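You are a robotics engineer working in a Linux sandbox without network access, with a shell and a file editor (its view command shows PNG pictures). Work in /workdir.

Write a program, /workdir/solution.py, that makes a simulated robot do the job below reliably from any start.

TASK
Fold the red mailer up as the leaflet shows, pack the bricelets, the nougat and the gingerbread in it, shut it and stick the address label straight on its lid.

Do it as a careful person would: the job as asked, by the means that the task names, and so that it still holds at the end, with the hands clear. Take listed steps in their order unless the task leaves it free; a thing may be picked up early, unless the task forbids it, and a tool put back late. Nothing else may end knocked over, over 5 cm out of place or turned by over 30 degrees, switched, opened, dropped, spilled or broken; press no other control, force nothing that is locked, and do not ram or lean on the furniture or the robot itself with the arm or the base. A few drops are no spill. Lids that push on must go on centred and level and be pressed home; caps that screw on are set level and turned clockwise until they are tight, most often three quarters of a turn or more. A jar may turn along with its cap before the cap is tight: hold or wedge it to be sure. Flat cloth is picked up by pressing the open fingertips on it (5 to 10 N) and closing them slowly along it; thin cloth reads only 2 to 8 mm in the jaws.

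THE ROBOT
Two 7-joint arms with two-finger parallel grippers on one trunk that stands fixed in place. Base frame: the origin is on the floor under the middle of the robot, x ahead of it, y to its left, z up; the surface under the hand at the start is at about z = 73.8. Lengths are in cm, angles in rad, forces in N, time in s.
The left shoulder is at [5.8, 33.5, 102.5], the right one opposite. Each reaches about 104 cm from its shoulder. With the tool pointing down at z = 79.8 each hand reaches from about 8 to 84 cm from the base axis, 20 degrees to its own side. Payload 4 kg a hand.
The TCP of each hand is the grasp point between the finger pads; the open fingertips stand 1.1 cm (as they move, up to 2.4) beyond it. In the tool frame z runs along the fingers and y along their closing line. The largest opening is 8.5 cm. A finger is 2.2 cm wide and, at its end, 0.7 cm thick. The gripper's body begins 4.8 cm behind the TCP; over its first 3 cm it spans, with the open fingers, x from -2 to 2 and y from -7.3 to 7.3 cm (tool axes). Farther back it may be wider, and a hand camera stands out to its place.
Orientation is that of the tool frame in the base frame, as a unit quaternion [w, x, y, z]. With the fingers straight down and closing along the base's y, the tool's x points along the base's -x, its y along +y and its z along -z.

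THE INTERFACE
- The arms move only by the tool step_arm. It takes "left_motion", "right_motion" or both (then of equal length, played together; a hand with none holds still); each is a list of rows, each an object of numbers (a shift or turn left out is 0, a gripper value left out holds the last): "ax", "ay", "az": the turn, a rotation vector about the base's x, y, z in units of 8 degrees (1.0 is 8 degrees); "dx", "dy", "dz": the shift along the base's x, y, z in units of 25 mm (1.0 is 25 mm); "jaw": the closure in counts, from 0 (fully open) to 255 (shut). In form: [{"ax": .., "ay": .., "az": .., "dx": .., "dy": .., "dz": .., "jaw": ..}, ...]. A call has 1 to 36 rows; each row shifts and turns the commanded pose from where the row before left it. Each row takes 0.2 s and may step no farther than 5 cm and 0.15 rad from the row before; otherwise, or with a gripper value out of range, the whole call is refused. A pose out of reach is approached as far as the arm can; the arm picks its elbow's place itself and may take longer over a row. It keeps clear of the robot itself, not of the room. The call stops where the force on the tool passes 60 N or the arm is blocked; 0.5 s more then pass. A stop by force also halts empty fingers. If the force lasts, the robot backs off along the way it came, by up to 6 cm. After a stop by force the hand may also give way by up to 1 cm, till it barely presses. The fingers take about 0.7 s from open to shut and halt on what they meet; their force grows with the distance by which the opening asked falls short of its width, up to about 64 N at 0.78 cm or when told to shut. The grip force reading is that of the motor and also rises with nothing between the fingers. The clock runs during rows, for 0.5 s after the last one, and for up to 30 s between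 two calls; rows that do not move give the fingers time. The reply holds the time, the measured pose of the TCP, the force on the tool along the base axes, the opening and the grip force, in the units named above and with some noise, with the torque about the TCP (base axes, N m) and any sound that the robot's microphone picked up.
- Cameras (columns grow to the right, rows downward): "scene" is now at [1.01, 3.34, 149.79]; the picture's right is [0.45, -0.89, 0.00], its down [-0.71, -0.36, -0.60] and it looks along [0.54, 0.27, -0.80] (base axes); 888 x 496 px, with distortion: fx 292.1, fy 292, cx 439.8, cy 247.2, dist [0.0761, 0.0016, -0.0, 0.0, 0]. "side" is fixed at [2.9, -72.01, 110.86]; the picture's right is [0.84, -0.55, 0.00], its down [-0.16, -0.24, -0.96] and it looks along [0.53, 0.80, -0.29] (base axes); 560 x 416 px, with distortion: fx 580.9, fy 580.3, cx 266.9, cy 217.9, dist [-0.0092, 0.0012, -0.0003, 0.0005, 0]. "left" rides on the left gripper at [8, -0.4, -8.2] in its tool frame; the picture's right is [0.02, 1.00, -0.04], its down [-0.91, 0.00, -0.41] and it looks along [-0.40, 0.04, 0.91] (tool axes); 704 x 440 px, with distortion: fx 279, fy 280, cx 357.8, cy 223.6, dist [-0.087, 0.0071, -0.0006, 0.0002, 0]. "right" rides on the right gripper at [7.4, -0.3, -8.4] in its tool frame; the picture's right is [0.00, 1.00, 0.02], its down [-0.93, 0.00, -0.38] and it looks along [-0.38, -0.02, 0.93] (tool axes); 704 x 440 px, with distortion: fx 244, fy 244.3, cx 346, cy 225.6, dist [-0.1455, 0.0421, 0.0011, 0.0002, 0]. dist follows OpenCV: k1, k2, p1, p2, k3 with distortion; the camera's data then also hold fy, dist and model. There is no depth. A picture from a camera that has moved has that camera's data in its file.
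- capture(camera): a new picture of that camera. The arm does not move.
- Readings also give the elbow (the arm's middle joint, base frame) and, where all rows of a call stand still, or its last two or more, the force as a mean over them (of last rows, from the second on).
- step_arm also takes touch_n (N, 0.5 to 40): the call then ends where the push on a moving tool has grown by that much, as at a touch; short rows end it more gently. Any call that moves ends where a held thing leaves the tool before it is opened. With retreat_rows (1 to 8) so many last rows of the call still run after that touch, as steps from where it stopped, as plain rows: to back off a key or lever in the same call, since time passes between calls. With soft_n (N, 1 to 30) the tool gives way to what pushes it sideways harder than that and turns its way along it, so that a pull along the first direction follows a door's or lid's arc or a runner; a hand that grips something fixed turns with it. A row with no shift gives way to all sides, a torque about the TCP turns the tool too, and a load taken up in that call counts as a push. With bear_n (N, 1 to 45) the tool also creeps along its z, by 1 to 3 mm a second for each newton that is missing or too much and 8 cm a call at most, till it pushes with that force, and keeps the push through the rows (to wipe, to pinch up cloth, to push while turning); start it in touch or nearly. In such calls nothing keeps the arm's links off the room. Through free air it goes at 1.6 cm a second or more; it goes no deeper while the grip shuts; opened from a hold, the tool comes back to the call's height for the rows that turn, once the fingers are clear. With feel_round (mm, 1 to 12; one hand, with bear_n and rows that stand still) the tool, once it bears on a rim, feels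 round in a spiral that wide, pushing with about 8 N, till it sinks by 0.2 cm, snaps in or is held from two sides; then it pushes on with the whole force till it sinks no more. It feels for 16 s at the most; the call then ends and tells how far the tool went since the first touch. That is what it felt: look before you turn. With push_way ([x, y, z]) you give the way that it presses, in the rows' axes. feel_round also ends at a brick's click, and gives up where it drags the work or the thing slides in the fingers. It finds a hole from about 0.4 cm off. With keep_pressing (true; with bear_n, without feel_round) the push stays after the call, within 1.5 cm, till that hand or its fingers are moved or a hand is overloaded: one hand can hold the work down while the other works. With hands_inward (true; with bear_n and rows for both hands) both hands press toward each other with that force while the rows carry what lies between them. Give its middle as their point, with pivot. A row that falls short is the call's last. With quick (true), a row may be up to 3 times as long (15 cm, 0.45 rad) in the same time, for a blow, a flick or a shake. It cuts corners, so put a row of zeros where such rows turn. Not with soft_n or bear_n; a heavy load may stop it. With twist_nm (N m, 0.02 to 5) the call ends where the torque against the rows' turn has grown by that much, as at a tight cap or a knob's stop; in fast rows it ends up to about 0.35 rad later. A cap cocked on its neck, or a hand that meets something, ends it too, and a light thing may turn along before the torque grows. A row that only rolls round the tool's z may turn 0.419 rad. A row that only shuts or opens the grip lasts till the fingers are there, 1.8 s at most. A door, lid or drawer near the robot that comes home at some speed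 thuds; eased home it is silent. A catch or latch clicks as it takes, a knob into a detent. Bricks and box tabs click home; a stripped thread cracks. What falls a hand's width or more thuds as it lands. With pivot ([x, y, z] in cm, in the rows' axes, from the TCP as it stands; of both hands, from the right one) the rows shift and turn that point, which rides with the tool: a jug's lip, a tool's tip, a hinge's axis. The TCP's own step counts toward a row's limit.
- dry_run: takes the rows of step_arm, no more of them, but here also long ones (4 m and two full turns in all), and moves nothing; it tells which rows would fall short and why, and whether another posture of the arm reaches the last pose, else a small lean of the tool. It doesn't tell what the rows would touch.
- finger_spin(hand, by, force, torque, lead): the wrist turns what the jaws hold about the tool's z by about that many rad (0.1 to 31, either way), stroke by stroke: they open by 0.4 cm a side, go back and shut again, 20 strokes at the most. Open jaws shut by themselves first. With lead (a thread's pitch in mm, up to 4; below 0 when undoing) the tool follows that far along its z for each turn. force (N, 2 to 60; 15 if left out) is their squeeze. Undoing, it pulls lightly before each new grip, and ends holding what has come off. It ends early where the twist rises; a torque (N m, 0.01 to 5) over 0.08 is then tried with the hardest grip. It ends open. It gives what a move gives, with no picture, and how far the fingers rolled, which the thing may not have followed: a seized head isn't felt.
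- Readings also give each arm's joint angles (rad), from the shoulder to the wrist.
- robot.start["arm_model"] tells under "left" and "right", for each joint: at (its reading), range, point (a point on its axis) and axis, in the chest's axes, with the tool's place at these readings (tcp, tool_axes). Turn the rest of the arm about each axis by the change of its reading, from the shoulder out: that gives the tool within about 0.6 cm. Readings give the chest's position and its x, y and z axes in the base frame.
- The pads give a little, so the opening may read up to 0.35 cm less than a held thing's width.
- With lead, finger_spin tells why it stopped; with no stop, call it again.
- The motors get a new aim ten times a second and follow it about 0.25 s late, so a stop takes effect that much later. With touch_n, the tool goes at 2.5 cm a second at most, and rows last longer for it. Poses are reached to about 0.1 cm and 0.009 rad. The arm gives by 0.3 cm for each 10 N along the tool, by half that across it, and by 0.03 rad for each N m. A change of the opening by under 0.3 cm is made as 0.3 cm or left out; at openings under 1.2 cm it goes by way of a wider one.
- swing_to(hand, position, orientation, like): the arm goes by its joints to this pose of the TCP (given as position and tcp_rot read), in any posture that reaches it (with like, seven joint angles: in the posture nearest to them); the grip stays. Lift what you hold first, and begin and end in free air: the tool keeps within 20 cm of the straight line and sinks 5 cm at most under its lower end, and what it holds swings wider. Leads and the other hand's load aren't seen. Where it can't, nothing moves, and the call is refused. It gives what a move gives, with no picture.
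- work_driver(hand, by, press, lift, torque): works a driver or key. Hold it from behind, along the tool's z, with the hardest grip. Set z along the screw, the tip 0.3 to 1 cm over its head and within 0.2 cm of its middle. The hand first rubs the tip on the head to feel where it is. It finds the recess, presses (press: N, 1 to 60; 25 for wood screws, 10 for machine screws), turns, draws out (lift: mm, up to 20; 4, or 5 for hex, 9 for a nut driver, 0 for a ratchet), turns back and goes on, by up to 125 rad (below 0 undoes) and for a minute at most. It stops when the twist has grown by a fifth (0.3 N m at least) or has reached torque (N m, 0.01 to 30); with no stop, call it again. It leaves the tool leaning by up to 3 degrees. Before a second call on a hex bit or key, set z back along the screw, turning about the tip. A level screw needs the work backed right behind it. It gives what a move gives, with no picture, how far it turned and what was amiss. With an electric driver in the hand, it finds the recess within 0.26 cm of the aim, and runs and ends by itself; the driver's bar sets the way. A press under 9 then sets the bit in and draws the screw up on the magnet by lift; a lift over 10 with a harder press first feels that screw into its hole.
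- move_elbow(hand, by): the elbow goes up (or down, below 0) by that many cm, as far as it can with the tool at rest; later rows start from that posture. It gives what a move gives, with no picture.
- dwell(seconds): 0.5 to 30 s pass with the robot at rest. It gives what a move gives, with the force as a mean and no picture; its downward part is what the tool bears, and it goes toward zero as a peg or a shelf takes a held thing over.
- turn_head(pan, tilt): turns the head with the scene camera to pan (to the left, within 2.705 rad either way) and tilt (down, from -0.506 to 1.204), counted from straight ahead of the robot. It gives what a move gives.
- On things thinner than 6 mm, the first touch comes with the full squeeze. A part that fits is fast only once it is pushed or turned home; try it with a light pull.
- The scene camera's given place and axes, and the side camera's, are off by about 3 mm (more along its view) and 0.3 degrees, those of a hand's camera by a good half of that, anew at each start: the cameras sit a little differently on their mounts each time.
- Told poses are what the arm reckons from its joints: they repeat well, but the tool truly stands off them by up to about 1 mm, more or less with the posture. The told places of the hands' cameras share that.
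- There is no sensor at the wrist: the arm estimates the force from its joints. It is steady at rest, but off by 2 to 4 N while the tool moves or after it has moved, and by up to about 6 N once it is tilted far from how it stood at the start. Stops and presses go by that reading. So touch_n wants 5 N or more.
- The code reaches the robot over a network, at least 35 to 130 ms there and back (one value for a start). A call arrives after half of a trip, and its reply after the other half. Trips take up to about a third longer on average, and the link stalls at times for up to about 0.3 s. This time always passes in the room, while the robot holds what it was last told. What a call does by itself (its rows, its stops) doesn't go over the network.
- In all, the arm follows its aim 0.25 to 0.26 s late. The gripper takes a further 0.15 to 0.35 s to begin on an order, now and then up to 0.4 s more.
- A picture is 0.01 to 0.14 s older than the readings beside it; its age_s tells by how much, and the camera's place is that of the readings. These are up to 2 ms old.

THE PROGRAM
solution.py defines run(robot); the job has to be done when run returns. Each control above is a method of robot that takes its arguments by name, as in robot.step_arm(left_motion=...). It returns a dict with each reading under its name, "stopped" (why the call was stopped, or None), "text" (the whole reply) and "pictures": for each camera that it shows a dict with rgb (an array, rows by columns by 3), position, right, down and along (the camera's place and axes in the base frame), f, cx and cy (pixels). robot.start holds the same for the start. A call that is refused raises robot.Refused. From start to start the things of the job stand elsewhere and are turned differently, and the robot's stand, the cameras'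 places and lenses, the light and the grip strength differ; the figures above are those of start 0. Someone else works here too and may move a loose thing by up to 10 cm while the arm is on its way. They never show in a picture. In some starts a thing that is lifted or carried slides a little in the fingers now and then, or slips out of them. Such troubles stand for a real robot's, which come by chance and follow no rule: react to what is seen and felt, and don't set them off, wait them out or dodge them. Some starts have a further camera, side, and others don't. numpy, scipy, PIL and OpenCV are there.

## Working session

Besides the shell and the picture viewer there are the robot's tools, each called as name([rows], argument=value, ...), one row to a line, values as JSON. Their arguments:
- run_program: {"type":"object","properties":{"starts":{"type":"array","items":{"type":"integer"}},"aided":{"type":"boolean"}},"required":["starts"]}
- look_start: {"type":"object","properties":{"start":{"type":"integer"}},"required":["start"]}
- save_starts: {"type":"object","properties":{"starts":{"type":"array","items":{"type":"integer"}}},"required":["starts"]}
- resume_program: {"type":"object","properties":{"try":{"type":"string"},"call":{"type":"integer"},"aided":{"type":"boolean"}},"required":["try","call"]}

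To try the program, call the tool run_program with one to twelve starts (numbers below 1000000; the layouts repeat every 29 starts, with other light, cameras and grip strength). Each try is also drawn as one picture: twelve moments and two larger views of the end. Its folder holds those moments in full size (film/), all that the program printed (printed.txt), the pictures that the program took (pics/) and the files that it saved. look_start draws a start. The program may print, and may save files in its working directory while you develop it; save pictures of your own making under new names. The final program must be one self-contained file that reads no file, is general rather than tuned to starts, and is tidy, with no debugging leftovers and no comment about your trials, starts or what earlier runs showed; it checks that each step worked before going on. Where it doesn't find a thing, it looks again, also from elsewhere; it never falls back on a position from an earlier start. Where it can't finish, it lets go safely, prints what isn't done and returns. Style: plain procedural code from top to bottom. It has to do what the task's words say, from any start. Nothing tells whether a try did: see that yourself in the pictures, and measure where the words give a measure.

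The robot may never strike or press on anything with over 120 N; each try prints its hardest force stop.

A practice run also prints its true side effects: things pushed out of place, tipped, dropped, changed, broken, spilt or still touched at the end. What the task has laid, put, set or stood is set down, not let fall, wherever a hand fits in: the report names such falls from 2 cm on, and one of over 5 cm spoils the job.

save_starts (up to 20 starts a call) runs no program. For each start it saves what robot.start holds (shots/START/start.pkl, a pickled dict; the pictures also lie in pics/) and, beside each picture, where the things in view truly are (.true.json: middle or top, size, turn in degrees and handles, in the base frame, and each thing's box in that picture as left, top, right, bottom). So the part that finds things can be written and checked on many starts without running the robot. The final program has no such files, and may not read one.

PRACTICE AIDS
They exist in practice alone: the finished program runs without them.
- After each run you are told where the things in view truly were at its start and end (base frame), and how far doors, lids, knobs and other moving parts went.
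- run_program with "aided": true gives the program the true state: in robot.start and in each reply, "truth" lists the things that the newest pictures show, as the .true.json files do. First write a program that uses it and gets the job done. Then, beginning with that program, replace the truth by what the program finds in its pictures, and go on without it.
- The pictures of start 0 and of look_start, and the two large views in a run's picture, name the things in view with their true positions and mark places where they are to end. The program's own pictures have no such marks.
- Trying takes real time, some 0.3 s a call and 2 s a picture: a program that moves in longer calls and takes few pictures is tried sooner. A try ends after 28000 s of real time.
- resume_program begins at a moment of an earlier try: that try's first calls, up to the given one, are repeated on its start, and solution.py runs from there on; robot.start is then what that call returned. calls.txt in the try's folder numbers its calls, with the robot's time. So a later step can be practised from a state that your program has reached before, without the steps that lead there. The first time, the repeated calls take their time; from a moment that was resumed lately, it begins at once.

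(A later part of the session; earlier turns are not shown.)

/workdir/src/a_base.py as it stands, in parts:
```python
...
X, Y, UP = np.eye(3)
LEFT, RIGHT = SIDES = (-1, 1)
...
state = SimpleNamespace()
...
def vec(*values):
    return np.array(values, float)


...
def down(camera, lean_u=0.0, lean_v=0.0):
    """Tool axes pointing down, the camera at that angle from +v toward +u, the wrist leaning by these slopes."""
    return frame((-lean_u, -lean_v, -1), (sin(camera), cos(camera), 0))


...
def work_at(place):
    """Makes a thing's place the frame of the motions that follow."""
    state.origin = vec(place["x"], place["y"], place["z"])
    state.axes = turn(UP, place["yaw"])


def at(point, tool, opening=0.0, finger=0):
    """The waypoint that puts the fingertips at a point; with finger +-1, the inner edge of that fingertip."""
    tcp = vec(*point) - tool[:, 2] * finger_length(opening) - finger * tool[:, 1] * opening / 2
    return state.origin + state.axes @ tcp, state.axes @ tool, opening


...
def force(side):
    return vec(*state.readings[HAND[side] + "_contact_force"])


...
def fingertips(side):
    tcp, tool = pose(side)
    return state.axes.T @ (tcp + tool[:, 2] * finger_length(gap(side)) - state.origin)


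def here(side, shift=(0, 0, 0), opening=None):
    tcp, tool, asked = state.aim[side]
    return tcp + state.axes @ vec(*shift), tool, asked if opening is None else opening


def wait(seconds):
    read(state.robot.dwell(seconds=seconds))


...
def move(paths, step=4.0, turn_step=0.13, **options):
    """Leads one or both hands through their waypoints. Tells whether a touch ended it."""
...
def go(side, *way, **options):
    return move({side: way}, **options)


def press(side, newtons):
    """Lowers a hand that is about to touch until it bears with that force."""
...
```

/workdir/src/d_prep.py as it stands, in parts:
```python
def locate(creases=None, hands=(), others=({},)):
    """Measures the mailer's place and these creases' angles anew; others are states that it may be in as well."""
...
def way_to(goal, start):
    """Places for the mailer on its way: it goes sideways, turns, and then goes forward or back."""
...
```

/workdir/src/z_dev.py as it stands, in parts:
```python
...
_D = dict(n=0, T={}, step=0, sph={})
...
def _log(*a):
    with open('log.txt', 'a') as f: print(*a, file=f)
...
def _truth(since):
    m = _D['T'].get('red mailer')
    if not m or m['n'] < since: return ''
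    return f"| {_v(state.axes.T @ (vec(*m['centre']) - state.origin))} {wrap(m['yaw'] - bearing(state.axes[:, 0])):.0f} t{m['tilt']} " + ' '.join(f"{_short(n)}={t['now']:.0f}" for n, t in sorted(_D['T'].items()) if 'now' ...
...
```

```bash
cd /workdir
cat > src/x_exp.py <<'E'
def raise_front():
    def true_frame():
        wait(0.5)
        m = _D['T']['red mailer']
        locate()
    trials = [("N0", down(90), 0, 0, 1.1), ("N-5", down(90, -0.09), 0, 0, 1.1), ("B0", down(0), 0, 0, 0.7), ("B+8", down(0, 0.14), 0, 0, 0.7),
              ("I4", down(0, 0.07), 6, 1, 0), ("I10", down(0, 0.18), 4, 1, 0), ("C0", down(45), 0, 0, 1.27), ("IC", down(35, 0.07), 6, 1, 0.65), ("N+3", down(90, 0.05), 0, 0, 1.1)]
    for name, tool, opening, finger, half in trials:
        locate()
        finger *= np.sign(tool[0, 1])
        _log('TRIAL', name)
        u = 24 + half + 0.9
        go(RIGHT, at((u, 0, 5), tool, opening, finger), at((u, 0, 0.4), tool, opening, finger))
        press(RIGHT, 8)
        for k in range(3):
            go(RIGHT, here(RIGHT, (-(0.8, 0.4, 0.8)[k], 0, 0)), step=0.1)
        go(RIGHT, here(RIGHT, (0, 0, 4)))
    for name, tool in (("back50", down(0, 1.2)), ("edge25", down(90, 0.47)), ("back25", down(0, 0.47))):
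        locate()
        _log('TRIAL', name)
        go(RIGHT, at((3, 5, 8), tool), at((3, 5, 1.3), tool))
        press(RIGHT, 14)
        go(RIGHT, here(RIGHT, (-1.5, 0, 0)), step=0.2)
        go(RIGHT, here(RIGHT, (0, -1.5, 0)), step=0.2)
        go(RIGHT, here(RIGHT, (0, 0, 6)))
E
dev/mk 037_start2 2 2
```

```text
resume 037_start2 call 49
```

resume_program(try="037_start2", call=49, aided=true)

```text
start 2: the program ran to its end; ended at 234 s after 111 calls; force stops 0; side effects: none; picture: runs/038_start2/film.png
truly, at the start (base frame, cm): red mailer middle [49.1, -9.3, 75.0], turned -109.0 degrees; bricelets middle [42.6, -31.4, 76.0], turned 1.0 degrees; red mailer inside top [49.5, -9.4, 75.1], turned -109.0 degrees; nougat middle [59.8, -35.7, 75.7], turned 103.0 degrees; gingerbread middle [70.1, -37.6, 75.7], turned -128.0 degrees; address label middle [47.0, 33.5, 82.4], turned -98.0 degrees; red mailer right inner wall middle [42.4, -28.8, 75.0], turned to -0.1 degrees (shut 90.0, open 0.0); red mailer left front ear middle [44.1, 4.8, 75.0], turned to -0.0 degrees (shut 90.0, open 0.0); red mailer right wall top middle [43.7, -25.2, 75.0], turned to -0.1 degrees (shut 90.0, open 0.0); red mailer right outer wall middle [44.9, -21.6, 75.0], turned to 0.1 degrees (shut 90.0, open 0.0); red mailer left wall top middle [54.5, 6.6, 75.0], turned to -0.0 degrees (shut 90.0, open 0.0); red mailer left inner wall middle [55.7, 10.1, 75.0], turned to -0.0 degrees (shut 90.0, open 0.0); red mailer left outer wall middle [53.3, 2.9, 75.0], turned to 0.0 degrees (shut 90.0, open 0.0); red mailer right back ear middle [54.1, -23.4, 75.0], turned to 0.0 degrees (shut 90.0, open 0.0); red mailer right front ear middle [36.5, -17.4,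 75.0], turned to 0.0 degrees (shut 90.0, open 0.0); red mailer front wall middle [40.2, -6.3, 75.0], turned to 0.0 degrees (shut 90.0, open 0.0)
truly, at the end (base frame, cm): red mailer middle [51.3, -5.5, 75.0], turned -112.0 degrees; bricelets middle [52.5, -49.4, 75.8], turned 1.0 degrees; red mailer inside top [51.7, -5.6, 75.1], turned -112.0 degrees; nougat middle [53.2, -39.4, 75.7], turned 180.0 degrees; gingerbread middle [70.1, -37.6, 75.7], turned -128.0 degrees; address label middle [47.0, 33.5, 82.4], turned -98.0 degrees; red mailer back wall middle [60.1, -9.0, 75.0], turned to -0.0 degrees (shut 90.0, open 0.0); red mailer right back ear middle [55.6, -19.8, 75.0], turned to 0.0 degrees (shut 90.0, open 0.0); red mailer right outer wall middle [46.5, -17.5, 75.0], turned to 0.0 degrees (shut 90.0, open 0.0); red mailer right wall top middle [45.1, -21.0, 75.0], turned to 0.0 degrees (shut 90.0, open 0.0); red mailer lid middle [68.8, -12.4, 75.0], turned to 0.0 degrees (shut 90.0, open 0.0); red mailer front wall middle [42.6, -2.0, 75.0], turned to -0.0 degrees (shut 90.0, open 0.0); red mailer right lid wing middle [64.7, -22.9, 75.0], turned to 0.0 degrees (shut 90.0, open 0.0); red mailer right front ear middle [38.4, -12.9, 75.0], turned to 0.0 degrees (shut 90.0, open 0.0); red mailer left back ear middle [64.3, 2.0, 75.0], turned to 0.0 degrees (shut 90.0, open 0.0); red mailer right inner wall middle [43.7, -24.5, 75.0], turned to -0.0 degrees (shut 90.0, open 0.0)
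truly, parts that move: red mailer right inner wall turns from 90 (shut) to 0 (open) degrees: -0.1 at the start, -0.1 to 0.2 on the way, -0 at the end; red mailer left front ear turns from 90 (shut) to 0 (open) degrees: -0 at the start, -0 to -0 on the way, -0 at the end; red mailer right wall top turns from 90 (shut) to 0 (open) degrees: -0.1 at the start, -0.1 to 0.3 on the way, 0 at the end; red mailer right outer wall turns from 90 (shut) to 0 (open) degrees: 0.1 at the start, 0 to 0.3 on the way, 0 at the end; red mailer left wall top turns from 90 (shut) to 0 (open) degrees: -0 at the start, -0 to -0 on the way, -0 at the end; red mailer left inner wall turns from 90 (shut) to 0 (open) degrees: -0 at the start, -0 to -0 on the way, -0 at the end; red mailer left outer wall turns from 90 (shut) to 0 (open) degrees: 0 at the start, 0 to 0 on the way, 0 at the end; red mailer right back ear turns from 90 (shut) to 0 (open) degrees: 0 at the start, 0 to 0 on the way, 0 at the end
Stopped: the hand finds nothing to press on. Not done: raise the front wall, raise the back wall, build the first side, build the second side, pack the bricelets, pack the nougat, pack the gingerbread, fold the wings, fold the tuck, shut the lid, take the label, stick the label on.
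```

```bash
cd /workdir && dev/lg 038 2 2 'TRIAL|raise_front|press' | sed -E 's/#[0-9]+ [a-z_]+:[0-9]+ //; s/ g[0-9.\/]+//' | awk '/TRIAL/{printf "\n%s: ",$2; next} !/ [3-9]\.[0-9]\) F/{printf "%s; ",$0}' | sed -E 's/ -?0\.[0-9] (-?[0-9.]+)\) F/ \1) F/g'
```

```text
STEP 2 raise_front () call 49 t 87.8  ; 
N0: R(26.0 0.4) F(-1 -1 3) | (-0.0 -0.0 0.1) 0 ; R(26.0 0.3) F(0 -1 3) | (-0.0 -0.0 0.1) 0 ; R(26.0 0.1) F(0 0 2) | (-0.0 -0.0 0.1) 0 ; R(26.0 0.0) F(0 0 4) | (-0.0 -0.0 0.1) 0 ; R(26.0 0.0) F(0 -1 8) | (-0.0 -0.0 0.1) 0 ; R(25.4 0.0) F(4 -1 6) | (-0.0 -0.0 0.1) 0 ; R(24.9 0.0) F(6 -1 7) | (-0.3 0.0 0.1) 0 ; R(24.2 0.0) F(4 -1 6) | (-0.9 0.1 0.1) -1 ; 
N-5: R(26.0 0.4) F(1 -1 4) | (-0.0 -0.0 0.1) 0 ; R(26.0 0.3) F(0 -1 3) | (-0.0 -0.0 0.1) 0 ; R(26.0 0.2) F(0 0 3) | (-0.0 -0.0 0.1) 0 ; R(26.0 0.1) F(0 -1 7) | (-0.0 -0.0 0.1) 0 ; R(25.4 0.1) F(5 -1 7) | (-0.0 -0.0 0.1) 0 ; R(25.0 0.1) F(5 -1 6) | (-0.1 -0.1 0.1) 0 ; R(24.2 0.1) F(4 -2 6) | (-1.0 0.2 0.1) 0 ; 
B0: R(25.7 0.3) F(0 -1 1) | (0.0 -0.0 0.1) 1 ; R(25.8 0.1) F(1 -1 2) | (0.0 -0.0 0.1) 1 ; R(25.8 0.0) F(1 -1 3) | (0.0 -0.0 0.1) 1 ; R(25.8 0.0) F(1 -1 8) | (0.0 -0.0 0.1) 1 ; R(25.2 0.0) F(5 -1 8) | (0.0 -0.0 0.1) 1 ; R(24.7 0.0) F(6 -1 6) | (0.0 -0.0 0.1) 1 ; R(23.9 0.0) F(5 0 5) | (-0.7 0.1 0.1) 0 ; 
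B+8: R(25.6 0.3) F(-1 -1 2) | (-0.0 -0.0 0.1) 0 ; R(25.6 0.2) F(0 0 2) | (-0.0 -0.0 0.1) 0 ; R(25.6 0.0) F(-1 -1 4) | (-0.0 -0.0 0.1) 0 ; R(25.6 0.0) F(0 -1 8) | (-0.0 -0.0 0.1) 0 ; R(25.0 0.0) F(5 -1 6) | (-0.0 -0.0 0.1) 0 ; R(24.6 0.0) F(6 -1 4) | (-0.0 -0.0 0.1) 0 ; R(24.0 0.1) F(7 -2 9) | (-0.4 0.0 0.1) 0 ; 
I4: R(21.9 0.6) F(0 -1 2) | (-0.1 -0.0 0.1) 0 ; R(21.9 0.5) F(1 0 1) | (-0.1 -0.0 0.1) 0 ; R(21.9 0.3) F(0 -1 1) | (-0.1 -0.0 0.1) 0 ; R(21.9 0.2) F(1 0 6) | (-0.1 -0.0 0.1) 0 ; R(21.4 0.2) F(5 0 6) | (-0.1 -0.0 0.1) 0 ; R(21.0 0.2) F(5 0 5) | (-0.1 -0.0 0.1) 0 ; R(20.4 0.3) F(8 -1 10) | (-0.1 -0.1 0.1) 0 ; 
I10: R(23.0 0.7) F(0 0 1) | (-0.1 -0.1 0.1) 0 ; R(23.0 0.4) F(0 -1 2) | (-0.1 -0.1 0.1) 0 ; R(23.0 0.4) F(0 0 4) | (-0.1 -0.1 0.1) 0 ; R(23.1 0.4) F(1 -1 10) | (-0.1 -0.1 0.1) 0 ; R(22.5 0.4) F(5 -1 8) | (-0.1 -0.1 0.1) 0 ; R(22.0 0.4) F(7 0 7) | (-0.1 -0.1 0.1) 0 ; R(21.5 0.5) F(9 -2 12) | (-0.1 0.0 0.1) 0 ; 
C0: R(26.2 0.3) F(0 0 3) | (-0.0 0.0 0.1) 0 ; R(26.2 0.2) F(0 0 3) | (-0.0 0.0 0.1) 0 ; R(26.2 0.1) F(1 0 4) | (-0.0 0.0 0.1) 0 ; R(26.2 0.0) F(0 1 6) | (-0.0 0.0 0.1) 0 ; R(25.5 0.0) F(3 1 4) | (-0.0 0.0 0.1) 0 ; R(25.1 -0.0) F(2 -1 5) | (-0.1 -0.0 0.1) 0 ; R(24.4 0.2) F(5 -1 10) | (-0.1 -0.0 0.1) 0 ; 
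IC: R(23.1 1.8 0.6) F(1 -2 2) | (-0.1 -0.0 0.1) 0 ; R(23.1 1.8 0.4) F(0 0 2) | (-0.1 -0.0 0.1) 0 ; R(23.2 1.8 0.2) F(0 0 2) | (-0.1 -0.0 0.1) 0 ; R(23.2 1.8 0.2) F(0 -1 6) | (-0.1 -0.0 0.1) 0 ; R(22.5 1.9 0.2) F(4 1 6) | (-0.1 -0.0 0.1) 0 ; R(22.2 1.9 0.2) F(4 -1 6) | (-0.1 -0.0 0.1) 0 ; R(21.5 1.9 0.3) F(5 0 9) | (-0.1 -0.0 0.1) 0 ; 
N+3: R(26.0 0.3) F(-1 -1 1) | (-0.0 -0.0 0.1) 0 ; R(26.0 0.2) F(-1 0 3) | (-0.0 -0.0 0.1) 0 ; R(26.0 0.0) F(0 0 4) | (-0.0 -0.0 0.1) 0 ; R(26.0 0.0) F(0 0 8) | (-0.0 -0.0 0.1) 0 ; R(25.4 0.0) F(5 0 5) | (-0.0 -0.0 0.1) 0 ; R(25.0 0.0) F(5 0 7) | (-0.1 0.0 0.1) 0 ; R(24.2 0.0) F(4 -2 7) | (-0.9 0.1 0.1) -1 ; 
back50: R(3.0 5.0 1.3) F(1 0 2) | (0.0 -0.1 0.1) 0 ; R(3.1 5.0 0.8) F(2 -1 3) | (0.0 -0.1 0.1) 0 ; R(3.1 5.0 0.6) F(3 -2 5) | (0.0 -0.1 0.1) 0 ; R(3.1 5.0 0.6) F(5 -3 11) | (0.0 -0.1 0.1) 0 ; R(1.8 5.1 0.6) F(9 -3 12) | (0.0 -0.1 0.1) 0 ; R(1.6 4.1 0.6) F(3 6 10) | (0.0 -0.1 0.1) 0 ; 
edge25: R(3.0 5.0 1.3) F(0 -2 0) | (0.0 -0.1 0.1) 0 ; R(3.0 5.0 0.9) F(0 1 3) | (0.0 -0.1 0.1) 0 ; R(3.0 5.0 0.6) F(1 0 5) | (0.0 -0.1 0.1) 0 ; R(3.0 5.0 0.6) F(2 -1 10) | (0.0 -0.1 0.1) 0 ; R(3.0 5.0 0.6) F(3 -2 14) | (0.0 -0.1 0.1) 0 ; R(1.8 5.3 0.6) F(7 -2 11) | (0.0 -0.1 0.1) 0 ; R(1.5 4.3 0.7) F(1 5 9) | (0.0 -0.1 0.1) 0 ; 
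back25: R(3.0 5.0 1.3) F(1 -1 2) | (0.0 -0.1 0.1) 0 ; R(3.1 5.1 0.8) F(0 -2 2) | (0.0 -0.1 0.1) 0 ; R(3.1 5.0 0.5) F(0 -2 2) | (0.0 -0.1 0.1) 0 ; R(3.1 5.1 0.3) F(1 -2 6) | (0.0 -0.1 0.1) 0 ; R(3.1 5.1 0.3) F(2 -3 10) | (0.0 -0.1 0.1) 0 ; R(3.1 5.1 0.3) F(2 -4 12) | (0.0 -0.1 0.1) 0 ; <run_path>.Trouble: the hand finds nothing to press on; 
```

```bash
cd /workdir
cat > src/x_exp.py <<'E'
def raise_front():
    def corners(diagonal, places, height, slack):
        paths = {side: [] for side in SIDES}
        for place in places:
            work_at(place)
            for side in SIDES:
                paths[side].append(at((side * (15.1 + slack), side * diagonal * (6.95 + slack), height), down(0)))
        return paths
    locate(); start = dict(state.box)
    for goal, step in ((state.overhang, 0.12), (start, 0.25), (state.overhang, 0.5)):
        _log('TRIAL', step)
        way = way_to(goal, state.box)
        move(corners(1, way[:1], 8, 1.0))
        move(corners(1, way[:1], 1, 1.0))
        move(corners(1, way[:1], -0.25, 1.0), step=0.5)
        for place in way:
            move(corners(1, [place], -0.25, 0.2), step=step)
        move({side: [here(side, (0, 0, 8))] for side in SIDES})
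        m = _D['T']['red mailer']; state.box.update(x=m['centre'][0], y=m['centre'][1], yaw=m['yaw'])
        locate()
E
dev/mk 037_start2 2 2
```

```text
resume 037_start2 call 49
```

resume_program(try="037_start2", call=49, aided=true)

```text
start 2: the program ran to its end; ended at 162 s after 49 calls; force stops 0; side effects: none; picture: runs/039_start2/film.png
truly, at the start (base frame, cm): red mailer middle [49.1, -9.3, 75.0], turned -109.0 degrees; bricelets middle [42.6, -31.4, 76.0], turned 1.0 degrees; red mailer inside top [49.5, -9.4, 75.1], turned -109.0 degrees; nougat middle [59.8, -35.7, 75.7], turned 103.0 degrees; gingerbread middle [70.1, -37.6, 75.7], turned -128.0 degrees; address label middle [47.0, 33.5, 82.4], turned -98.0 degrees; red mailer right inner wall middle [42.4, -28.8, 75.0], turned to -0.1 degrees (shut 90.0, open 0.0); red mailer left front ear middle [44.1, 4.8, 75.0], turned to -0.0 degrees (shut 90.0, open 0.0); red mailer right wall top middle [43.7, -25.2, 75.0], turned to -0.1 degrees (shut 90.0, open 0.0); red mailer right outer wall middle [44.9, -21.6, 75.0], turned to 0.1 degrees (shut 90.0, open 0.0); red mailer left wall top middle [54.5, 6.6, 75.0], turned to -0.0 degrees (shut 90.0, open 0.0); red mailer left inner wall middle [55.7, 10.1, 75.0], turned to -0.0 degrees (shut 90.0, open 0.0); red mailer left outer wall middle [53.3, 2.9, 75.0], turned to 0.0 degrees (shut 90.0, open 0.0); red mailer right back ear middle [54.1, -23.4, 75.0], turned to 0.0 degrees (shut 90.0, open 0.0); red mailer right front ear middle [36.5, -17.4, 75.0], turned to 0.0 degrees (shut 90.0, open 0.0); red mailer front wall middle [40.2, -6.3, 75.0], turned to 0.0 degrees (shut 90.0, open 0.0)
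truly, at the end (base frame, cm): red mailer middle [49.1, -9.3, 75.0], turned -109.0 degrees; bricelets middle [52.5, -49.4, 75.8], turned 1.0 degrees; red mailer inside top [49.5, -9.4, 75.1], turned -109.0 degrees; nougat middle [53.2, -39.4, 75.7], turned 180.0 degrees; gingerbread middle [70.1, -37.6, 75.7], turned -128.0 degrees; address label middle [47.0, 33.5, 82.4], turned -98.0 degrees; red mailer right back ear middle [54.1, -23.4, 75.0], turned to 0.0 degrees (shut 90.0, open 0.0); red mailer back wall middle [58.0, -12.3, 75.0], turned to -0.0 degrees (shut 90.0, open 0.0); red mailer right outer wall middle [44.9, -21.5, 75.0], turned to 0.0 degrees (shut 90.0, open 0.0); red mailer left front ear middle [44.1, 4.8, 75.0], turned to 0.0 degrees (shut 90.0, open 0.0); red mailer right wall top middle [43.7, -25.1, 75.0], turned to -0.0 degrees (shut 90.0, open 0.0); red mailer right lid wing middle [63.3, -26.0, 75.0], turned to 0.1 degrees (shut 90.0, open 0.0); red mailer lid middle [66.9, -15.4, 75.0], turned to 0.0 degrees (shut 90.0, open 0.0); red mailer right inner wall middle [42.4, -28.7, 75.0], turned to 0.0 degrees (shut 90.0, open 0.0); red mailer front wall middle [40.2, -6.2, 75.0], turned to -0.0 degrees (shut 90.0, open 0.0); red mailer right front ear middle [36.5, -17.3, 75.0], turned to 0.0 degrees (shut 90.0, open 0.0)
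truly, parts that move: red mailer right inner wall turns from 90 (shut) to 0 (open) degrees: -0.1 at the start, -0.1 to 0 on the way, 0 at the end; red mailer left front ear turns from 90 (shut) to 0 (open) degrees: -0 at the start, -0 to -0 on the way, 0 at the end; red mailer right wall top turns from 90 (shut) to 0 (open) degrees: -0.1 at the start, -0.1 to -0 on the way, -0 at the end; red mailer right outer wall turns from 90 (shut) to 0 (open) degrees: 0.1 at the start, 0 to 0.1 on the way, 0 at the end; red mailer left wall top turns from 90 (shut) to 0 (open) degrees: -0 at the start, -0 to -0 on the way, -0 at the end; red mailer left inner wall turns from 90 (shut) to 0 (open) degrees: -0 at the start, -0 to -0 on the way, -0 at the end; red mailer left outer wall turns from 90 (shut) to 0 (open) degrees: 0 at the start, 0 to 0 on the way, 0 at the end; red mailer right back ear turns from 90 (shut) to 0 (open) degrees: 0 at the start, 0 to 0 on the way, 0 at the end
The mailer is folded, packed, shut and labelled.
```

```bash
cd /workdir; dev/lg 039 2 2 'TRIAL|raise_front|press' | sed -E 's/#[0-9]+ [a-z_]+:[0-9]+ //; s/ g[0-9.\/]+//g' | grep -v ' [1-9]\.[0-9]) F'
```

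```text
STEP 2 raise_front () call 49 t 87.8  
TRIAL 0.12
L(-16.1 -7.9 0.0) F(1 -1 6) R(16.2 7.9 -0.0) F(3 -4 8) | (-0.0 -0.0 0.1) 0 
L(-15.5 -7.2 0.0) F(-2 -2 6) R(15.5 7.4 0.0) F(3 3 6) | (-0.0 -0.0 0.1) 0 
L(-15.2 -6.8 0.0) F(2 4 4) R(15.6 7.2 0.2) F(5 -2 9) | (0.9 0.4 0.1) -3 
L(-15.2 -6.8 0.0) F(3 2 4) R(15.7 7.2 0.2) F(5 -3 10) | (1.9 0.6 0.1) -6 
L(-15.2 -6.8 0.0) F(2 3 5) R(15.6 7.3 0.2) F(7 -2 9) | (2.9 0.8 0.1) -9 
L(-15.2 -6.7 0.0) F(3 3 4) R(15.7 7.3 0.2) F(5 -2 9) | (3.9 0.8 0.1) -12 
L(-15.1 -6.7 0.0) F(3 2 5) R(15.7 7.3 0.2) F(5 -3 10) | (4.9 0.8 0.1) -15 
L(-15.3 -6.6 0.0) F(1 3 5) R(15.6 7.1 0.2) F(3 -6 9) | (5.0 0.5 0.1) -18 
L(-15.3 -6.6 0.0) F(0 3 6) R(15.6 7.2 0.2) F(4 -6 9) | (5.0 0.7 0.1) -21 
L(-15.3 -6.5 0.0) F(0 3 5) R(15.7 7.5 0.2) F(5 0 7) | (5.0 1.6 0.1) -24 
L(-15.2 -6.5 0.0) F(0 4 6) R(15.4 7.7 0.2) F(1 4 8) | (5.0 2.7 0.1) -24 
L(-15.2 -6.6 0.0) F(0 4 6) R(15.4 7.6 0.2) F(0 4 7) | (5.0 3.9 0.1) -24 
TRIAL 0.25
L(-16.1 -8.0 0.0) F(1 -2 4) R(16.1 8.0 -0.0) F(0 -1 8) | (-0.0 -0.0 0.1) 0 
L(-15.5 -7.2 0.0) F(-3 -3 7) R(15.5 7.4 0.0) F(4 3 8) | (-0.0 -0.0 0.1) 0 
L(-15.5 -7.2 0.0) F(-3 -3 7) R(15.5 7.4 0.0) F(4 3 7) | (-0.0 -0.0 0.1) 0 
L(-15.5 -7.2 0.0) F(-3 -3 7) R(15.5 7.4 0.0) F(3 3 7) | (-0.0 -0.0 0.1) 0 
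L(-15.5 -7.2 0.0) F(-3 -3 7) R(15.5 7.4 0.0) F(3 3 7) | (-0.0 -0.0 0.1) 0 
L(-15.5 -7.2 0.0) F(-3 -3 7) R(15.5 7.3 0.0) F(4 3 7) | (-0.0 -0.0 0.1) 0 
L(-15.5 -7.2 0.0) F(-3 -3 7) R(15.5 7.3 0.0) F(4 3 7) | (-0.0 -0.0 0.1) 0 
L(-15.5 -7.2 0.0) F(-3 -3 7) R(15.5 7.3 0.0) F(3 3 7) | (-0.0 -0.0 0.1) 0 
L(-15.5 -7.2 0.0) F(-3 -3 7) R(15.5 7.4 0.0) F(3 3 7) | (-0.0 -0.0 0.1) 0 
L(-15.5 -7.2 0.0) F(-3 -3 7) R(15.5 7.4 0.0) F(4 3 7) | (-0.0 -0.0 0.1) 0 
L(-15.5 -7.2 0.0) F(-3 -3 7) R(15.5 7.4 0.0) F(4 3 7) | (-0.0 -0.0 0.1) 0 
L(-15.5 -7.2 0.0) F(-3 -2 7) R(15.5 7.4 0.0) F(3 3 7) | (-0.0 -0.0 0.1) 0 
TRIAL 0.5
L(-16.1 -8.0 0.0) F(0 -1 5) R(16.1 8.0 -0.0) F(2 -1 8) | (-0.0 -0.0 0.1) 0 
L(-15.4 -7.1 0.0) F(-2 -3 6) R(15.5 7.4 0.0) F(2 4 6) | (-0.0 -0.0 0.1) 0 
L(-15.1 -6.9 0.0) F(3 3 4) R(15.6 7.3 0.2) F(7 -3 10) | (0.9 0.3 0.1) -3 
L(-15.2 -6.9 0.0) F(2 4 4) R(15.7 7.2 0.2) F(7 -4 10) | (1.9 0.6 0.1) -6 
L(-15.1 -6.8 0.0) F(2 3 4) R(15.6 7.2 0.2) F(5 -3 10) | (2.9 0.8 0.1) -9 
L(-15.1 -6.9 0.0) F(2 3 5) R(15.7 7.2 0.2) F(7 -5 13) | (3.9 0.8 0.1) -12 
L(-15.1 -6.9 0.0) F(3 3 5) R(15.8 7.2 0.2) F(6 -4 10) | (4.9 0.8 0.1) -15 
L(-15.3 -7.0 0.0) F(-1 3 4) R(15.5 7.1 0.2) F(4 -7 12) | (5.0 0.5 0.1) -18 
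L(-15.3 -6.9 0.0) F(-1 4 4) R(15.5 7.1 0.2) F(3 -7 12) | (5.0 0.6 0.1) -21 
L(-15.3 -6.9 0.0) F(-1 2 4) R(15.7 7.5 0.2) F(4 -1 10) | (5.0 1.5 0.1) -24 
L(-15.2 -6.8 0.0) F(0 4 6) R(15.3 7.7 0.2) F(2 5 8) | (5.0 2.7 0.1) -24 
L(-15.2 -6.8 0.0) F(2 4 7) R(15.3 7.6 0.2) F(0 6 8) | (5.0 3.9 0.1) -24 
```

```bash
cd /workdir && cat > src/x_exp.py <<'E'
def raise_front():
    trials = [("earB", (14.45, 8.8), X, 0, 0.65), ("earN", (14.45, 8.8), X, 90, 1.1), ("fearB", (14.45, -8.8), X, 0, 0.65),
              ("outerN", (15.6, 5.85), Y, 0, 1.1), ("innersideN", (20, 5.45), Y, 3, 1.1), ("innersideB", (20, 5.45), Y, 93, 0.65), ("innersideN10", (20, 5.45), Y, 13, 1.2),
              ("endB", (24, 0), X, 0, 0.65), ("wingB", (14.8, 20), X, 0, 0.65), ("frontB", (4, -12.95), -Y, 90, 0.65)]
    for name, (u, v), out, camera, half in trials:
        locate()
        tool = down(camera)
        p = vec(u, v, 0) + (half + 0.6) * out
        go(RIGHT, at(p + 3 * UP, tool), at(p + 0.4 * UP, tool))
        go(RIGHT, at(p - 0.25 * UP, tool))
        o = []
        for k in range(9):
            go(RIGHT, here(RIGHT, -(0.45 if k == 0 else 0.5 if k == 8 else 0.12) * out), step=0.12)
            f = fingertips(RIGHT)
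            m = state.axes.T @ (vec(*_D['T']['red mailer']['centre']) - state.origin)
            o.append(f"{(f - vec(u, v, 0)) @ out - half:.2f}/{f[2]:.2f}/{state.axes.T @ force(RIGHT) @ out:.0f}")
        go(RIGHT, here(RIGHT, (0, 0, 3)))
        _log('TRIAL', name, *o, _truth(0))
E
dev/mk 037_start2 2 2
```

```text
resume 037_start2 call 49
```

resume_program(try="037_start2", call=49, aided=true)

```text
start 2: the program ran to its end; ended at 228 s after 130 calls; force stops 0; side effects: none; picture: runs/040_start2/film.png
truly, at the start (base frame, cm): red mailer middle [49.1, -9.3, 75.0], turned -109.0 degrees; bricelets middle [42.6, -31.4, 76.0], turned 1.0 degrees; red mailer inside top [49.5, -9.4, 75.1], turned -109.0 degrees; nougat middle [59.8, -35.7, 75.7], turned 103.0 degrees; gingerbread middle [70.1, -37.6, 75.7], turned -128.0 degrees; address label middle [47.0, 33.5, 82.4], turned -98.0 degrees; red mailer right inner wall middle [42.4, -28.8, 75.0], turned to -0.1 degrees (shut 90.0, open 0.0); red mailer left front ear middle [44.1, 4.8, 75.0], turned to -0.0 degrees (shut 90.0, open 0.0); red mailer right wall top middle [43.7, -25.2, 75.0], turned to -0.1 degrees (shut 90.0, open 0.0); red mailer right outer wall middle [44.9, -21.6, 75.0], turned to 0.1 degrees (shut 90.0, open 0.0); red mailer left wall top middle [54.5, 6.6, 75.0], turned to -0.0 degrees (shut 90.0, open 0.0); red mailer left inner wall middle [55.7, 10.1, 75.0], turned to -0.0 degrees (shut 90.0, open 0.0); red mailer left outer wall middle [53.3, 2.9, 75.0], turned to 0.0 degrees (shut 90.0, open 0.0); red mailer right back ear middle [54.1, -23.4, 75.0], turned to 0.0 degrees (shut 90.0, open 0.0); red mailer right front ear middle [36.5, -17.4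, 75.0], turned to 0.0 degrees (shut 90.0, open 0.0); red mailer front wall middle [40.2, -6.3, 75.0], turned to 0.0 degrees (shut 90.0, open 0.0)
truly, at the end (base frame, cm): red mailer middle [50.7, -5.5, 75.0], turned -118.0 degrees; bricelets middle [52.5, -49.4, 75.8], turned 1.0 degrees; red mailer inside top [51.1, -5.7, 75.1], turned -118.0 degrees; nougat middle [53.2, -39.4, 75.7], turned 180.0 degrees; gingerbread middle [70.1, -37.6, 75.7], turned -128.0 degrees; address label middle [47.0, 33.5, 82.4], turned -98.0 degrees; red mailer front wall middle [42.4, -1.0, 75.0], turned to -0.0 degrees (shut 90.0, open 0.0); red mailer right front ear middle [37.0, -11.4, 75.0], turned to 0.5 degrees (shut 90.0, open 0.0); red mailer left front ear middle [48.1, 9.2, 75.0], turned to 0.1 degrees (shut 90.0, open 0.0); red mailer right outer wall middle [44.6, -16.9, 75.0], turned to -0.0 degrees (shut 90.0, open 0.0); red mailer right wall top middle [42.8, -20.3, 75.0], turned to 0.5 degrees (shut 90.0, open 0.0); red mailer right inner wall middle [41.0, -23.6, 75.1], turned to 0.6 degrees (shut 90.0, open 0.0); red mailer left outer wall middle [56.8, 5.9, 75.0], turned to 0.1 degrees (shut 90.0, open 0.0); red mailer back wall middle [59.0, -10.0, 75.0], turned to -0.0 degrees (shut 90.0, open 0.0); red mailer right back ear middle [53.4, -20.2, 75.0], turned to 0.4 degrees (shut 90.0, open 0.0); red mailer left wall top middle [58.6, 9.3, 75.0], turned to 0.1 degrees (shut 90.0, open 0.0)
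truly, parts that move: red mailer right inner wall turns from 90 (shut) to 0 (open) degrees: -0.1 at the start, -0.1 to 0.6 on the way, 0.6 at the end; red mailer left front ear turns from 90 (shut) to 0 (open) degrees: -0 at the start, -0 to 0.1 on the way, 0.1 at the end; red mailer right wall top turns from 90 (shut) to 0 (open) degrees: -0.1 at the start, -0.1 to 0.5 on the way, 0.5 at the end; red mailer right outer wall turns from 90 (shut) to 0 (open) degrees: 0.1 at the start, 0 to 0.4 on the way, -0 at the end; red mailer left wall top turns from 90 (shut) to 0 (open) degrees: -0 at the start, -0 to 0.1 on the way, 0.1 at the end; red mailer left inner wall turns from 90 (shut) to 0 (open) degrees: -0 at the start, -0 to -0 on the way, -0 at the end; red mailer left outer wall turns from 90 (shut) to 0 (open) degrees: 0 at the start, 0 to 0.2 on the way, 0.1 at the end; red mailer right back ear turns from 90 (shut) to 0 (open) degrees: 0 at the start, -0.1 to 0.5 on the way, 0.4 at the end
The mailer is folded, packed, shut and labelled.
```

```bash
cd /workdir; W=200 dev/lg 040 2 2 'TRIAL|FAIL|Error'
```

```text
TRIAL earB 0.31/-0.02/5 0.25/-0.02/6 0.07/-0.02/5 0.07/-0.02/6 -0.15/-0.01/6 -0.20/0.07/6 -0.25/0.09/7 -0.40/0.15/6 -0.96/0.19/8 | (-0.0 -0.0 0.1) 0 
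TRIAL earN 0.25/-0.01/4 0.16/0.00/5 0.04/-0.01/5 -0.12/-0.02/4 -0.24/0.00/4 -0.34/-0.02/4 -0.48/-0.01/4 -0.57/-0.01/5 -1.07/0.01/5 | (-1.3 -0.1 0.1) 0 
TRIAL fearB 0.16/-0.24/2 0.04/-0.23/1 -0.10/-0.25/1 -0.26/-0.23/1 -0.34/-0.25/1 -0.48/-0.23/2 -0.53/-0.22/3 -0.64/-0.23/4 -0.92/-0.24/7 | (-0.9 0.1 0.1) -2 
TRIAL outerN 0.43/0.01/4 0.29/0.00/3 0.18/0.00/3 0.02/0.02/3 -0.10/0.00/3 -0.24/0.00/4 -0.36/0.01/4 -0.53/-0.01/5 -0.98/-0.01/4 | (-0.4 -0.7 0.1) -3 
TRIAL innersideN 0.35/0.00/3 0.20/-0.01/4 0.09/0.00/3 -0.03/0.02/3 -0.14/-0.01/4 -0.25/-0.01/3 -0.37/0.01/4 -0.52/0.00/3 -0.95/0.01/4 | (-0.4 -0.5 0.1) -2 
TRIAL innersideB 0.31/0.01/2 0.21/-0.01/2 0.17/-0.01/2 0.02/0.01/3 -0.09/-0.01/2 -0.19/0.05/3 -0.26/0.11/3 -0.38/0.12/4 -0.78/0.18/5 | (-0.0 -0.0 0.1) 0 
TRIAL innersideN10 0.35/0.01/2 0.27/-0.01/2 0.17/0.01/3 0.06/-0.02/3 -0.04/-0.01/3 -0.16/0.00/3 -0.34/0.00/5 -0.45/0.00/4 -0.92/-0.02/4 | (-0.4 -0.4 0.1) -1 
TRIAL endB 0.16/-0.27/2 0.01/-0.27/1 -0.07/-0.28/3 -0.22/-0.27/3 -0.27/-0.27/3 -0.38/-0.26/2 -0.39/-0.27/4 -0.42/-0.28/5 -0.66/-0.35/9 | (-1.1 0.3 0.1) 0 
TRIAL wingB 0.45/0.01/4 0.27/-0.02/2 0.15/-0.03/4 -0.03/0.01/4 -0.12/0.00/5 -0.22/0.00/6 -0.29/0.03/7 -0.32/0.11/8 -0.91/0.19/5 | (-0.1 -0.1 0.1) 0 
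TRIAL frontB 0.36/-0.01/4 0.31/-0.02/4 0.11/0.00/4 0.07/0.00/4 -0.08/-0.01/5 -0.23/-0.01/5 -0.29/-0.01/5 -0.42/0.00/5 -1.00/0.00/6 | (-0.0 1.1 0.1) 1 
```

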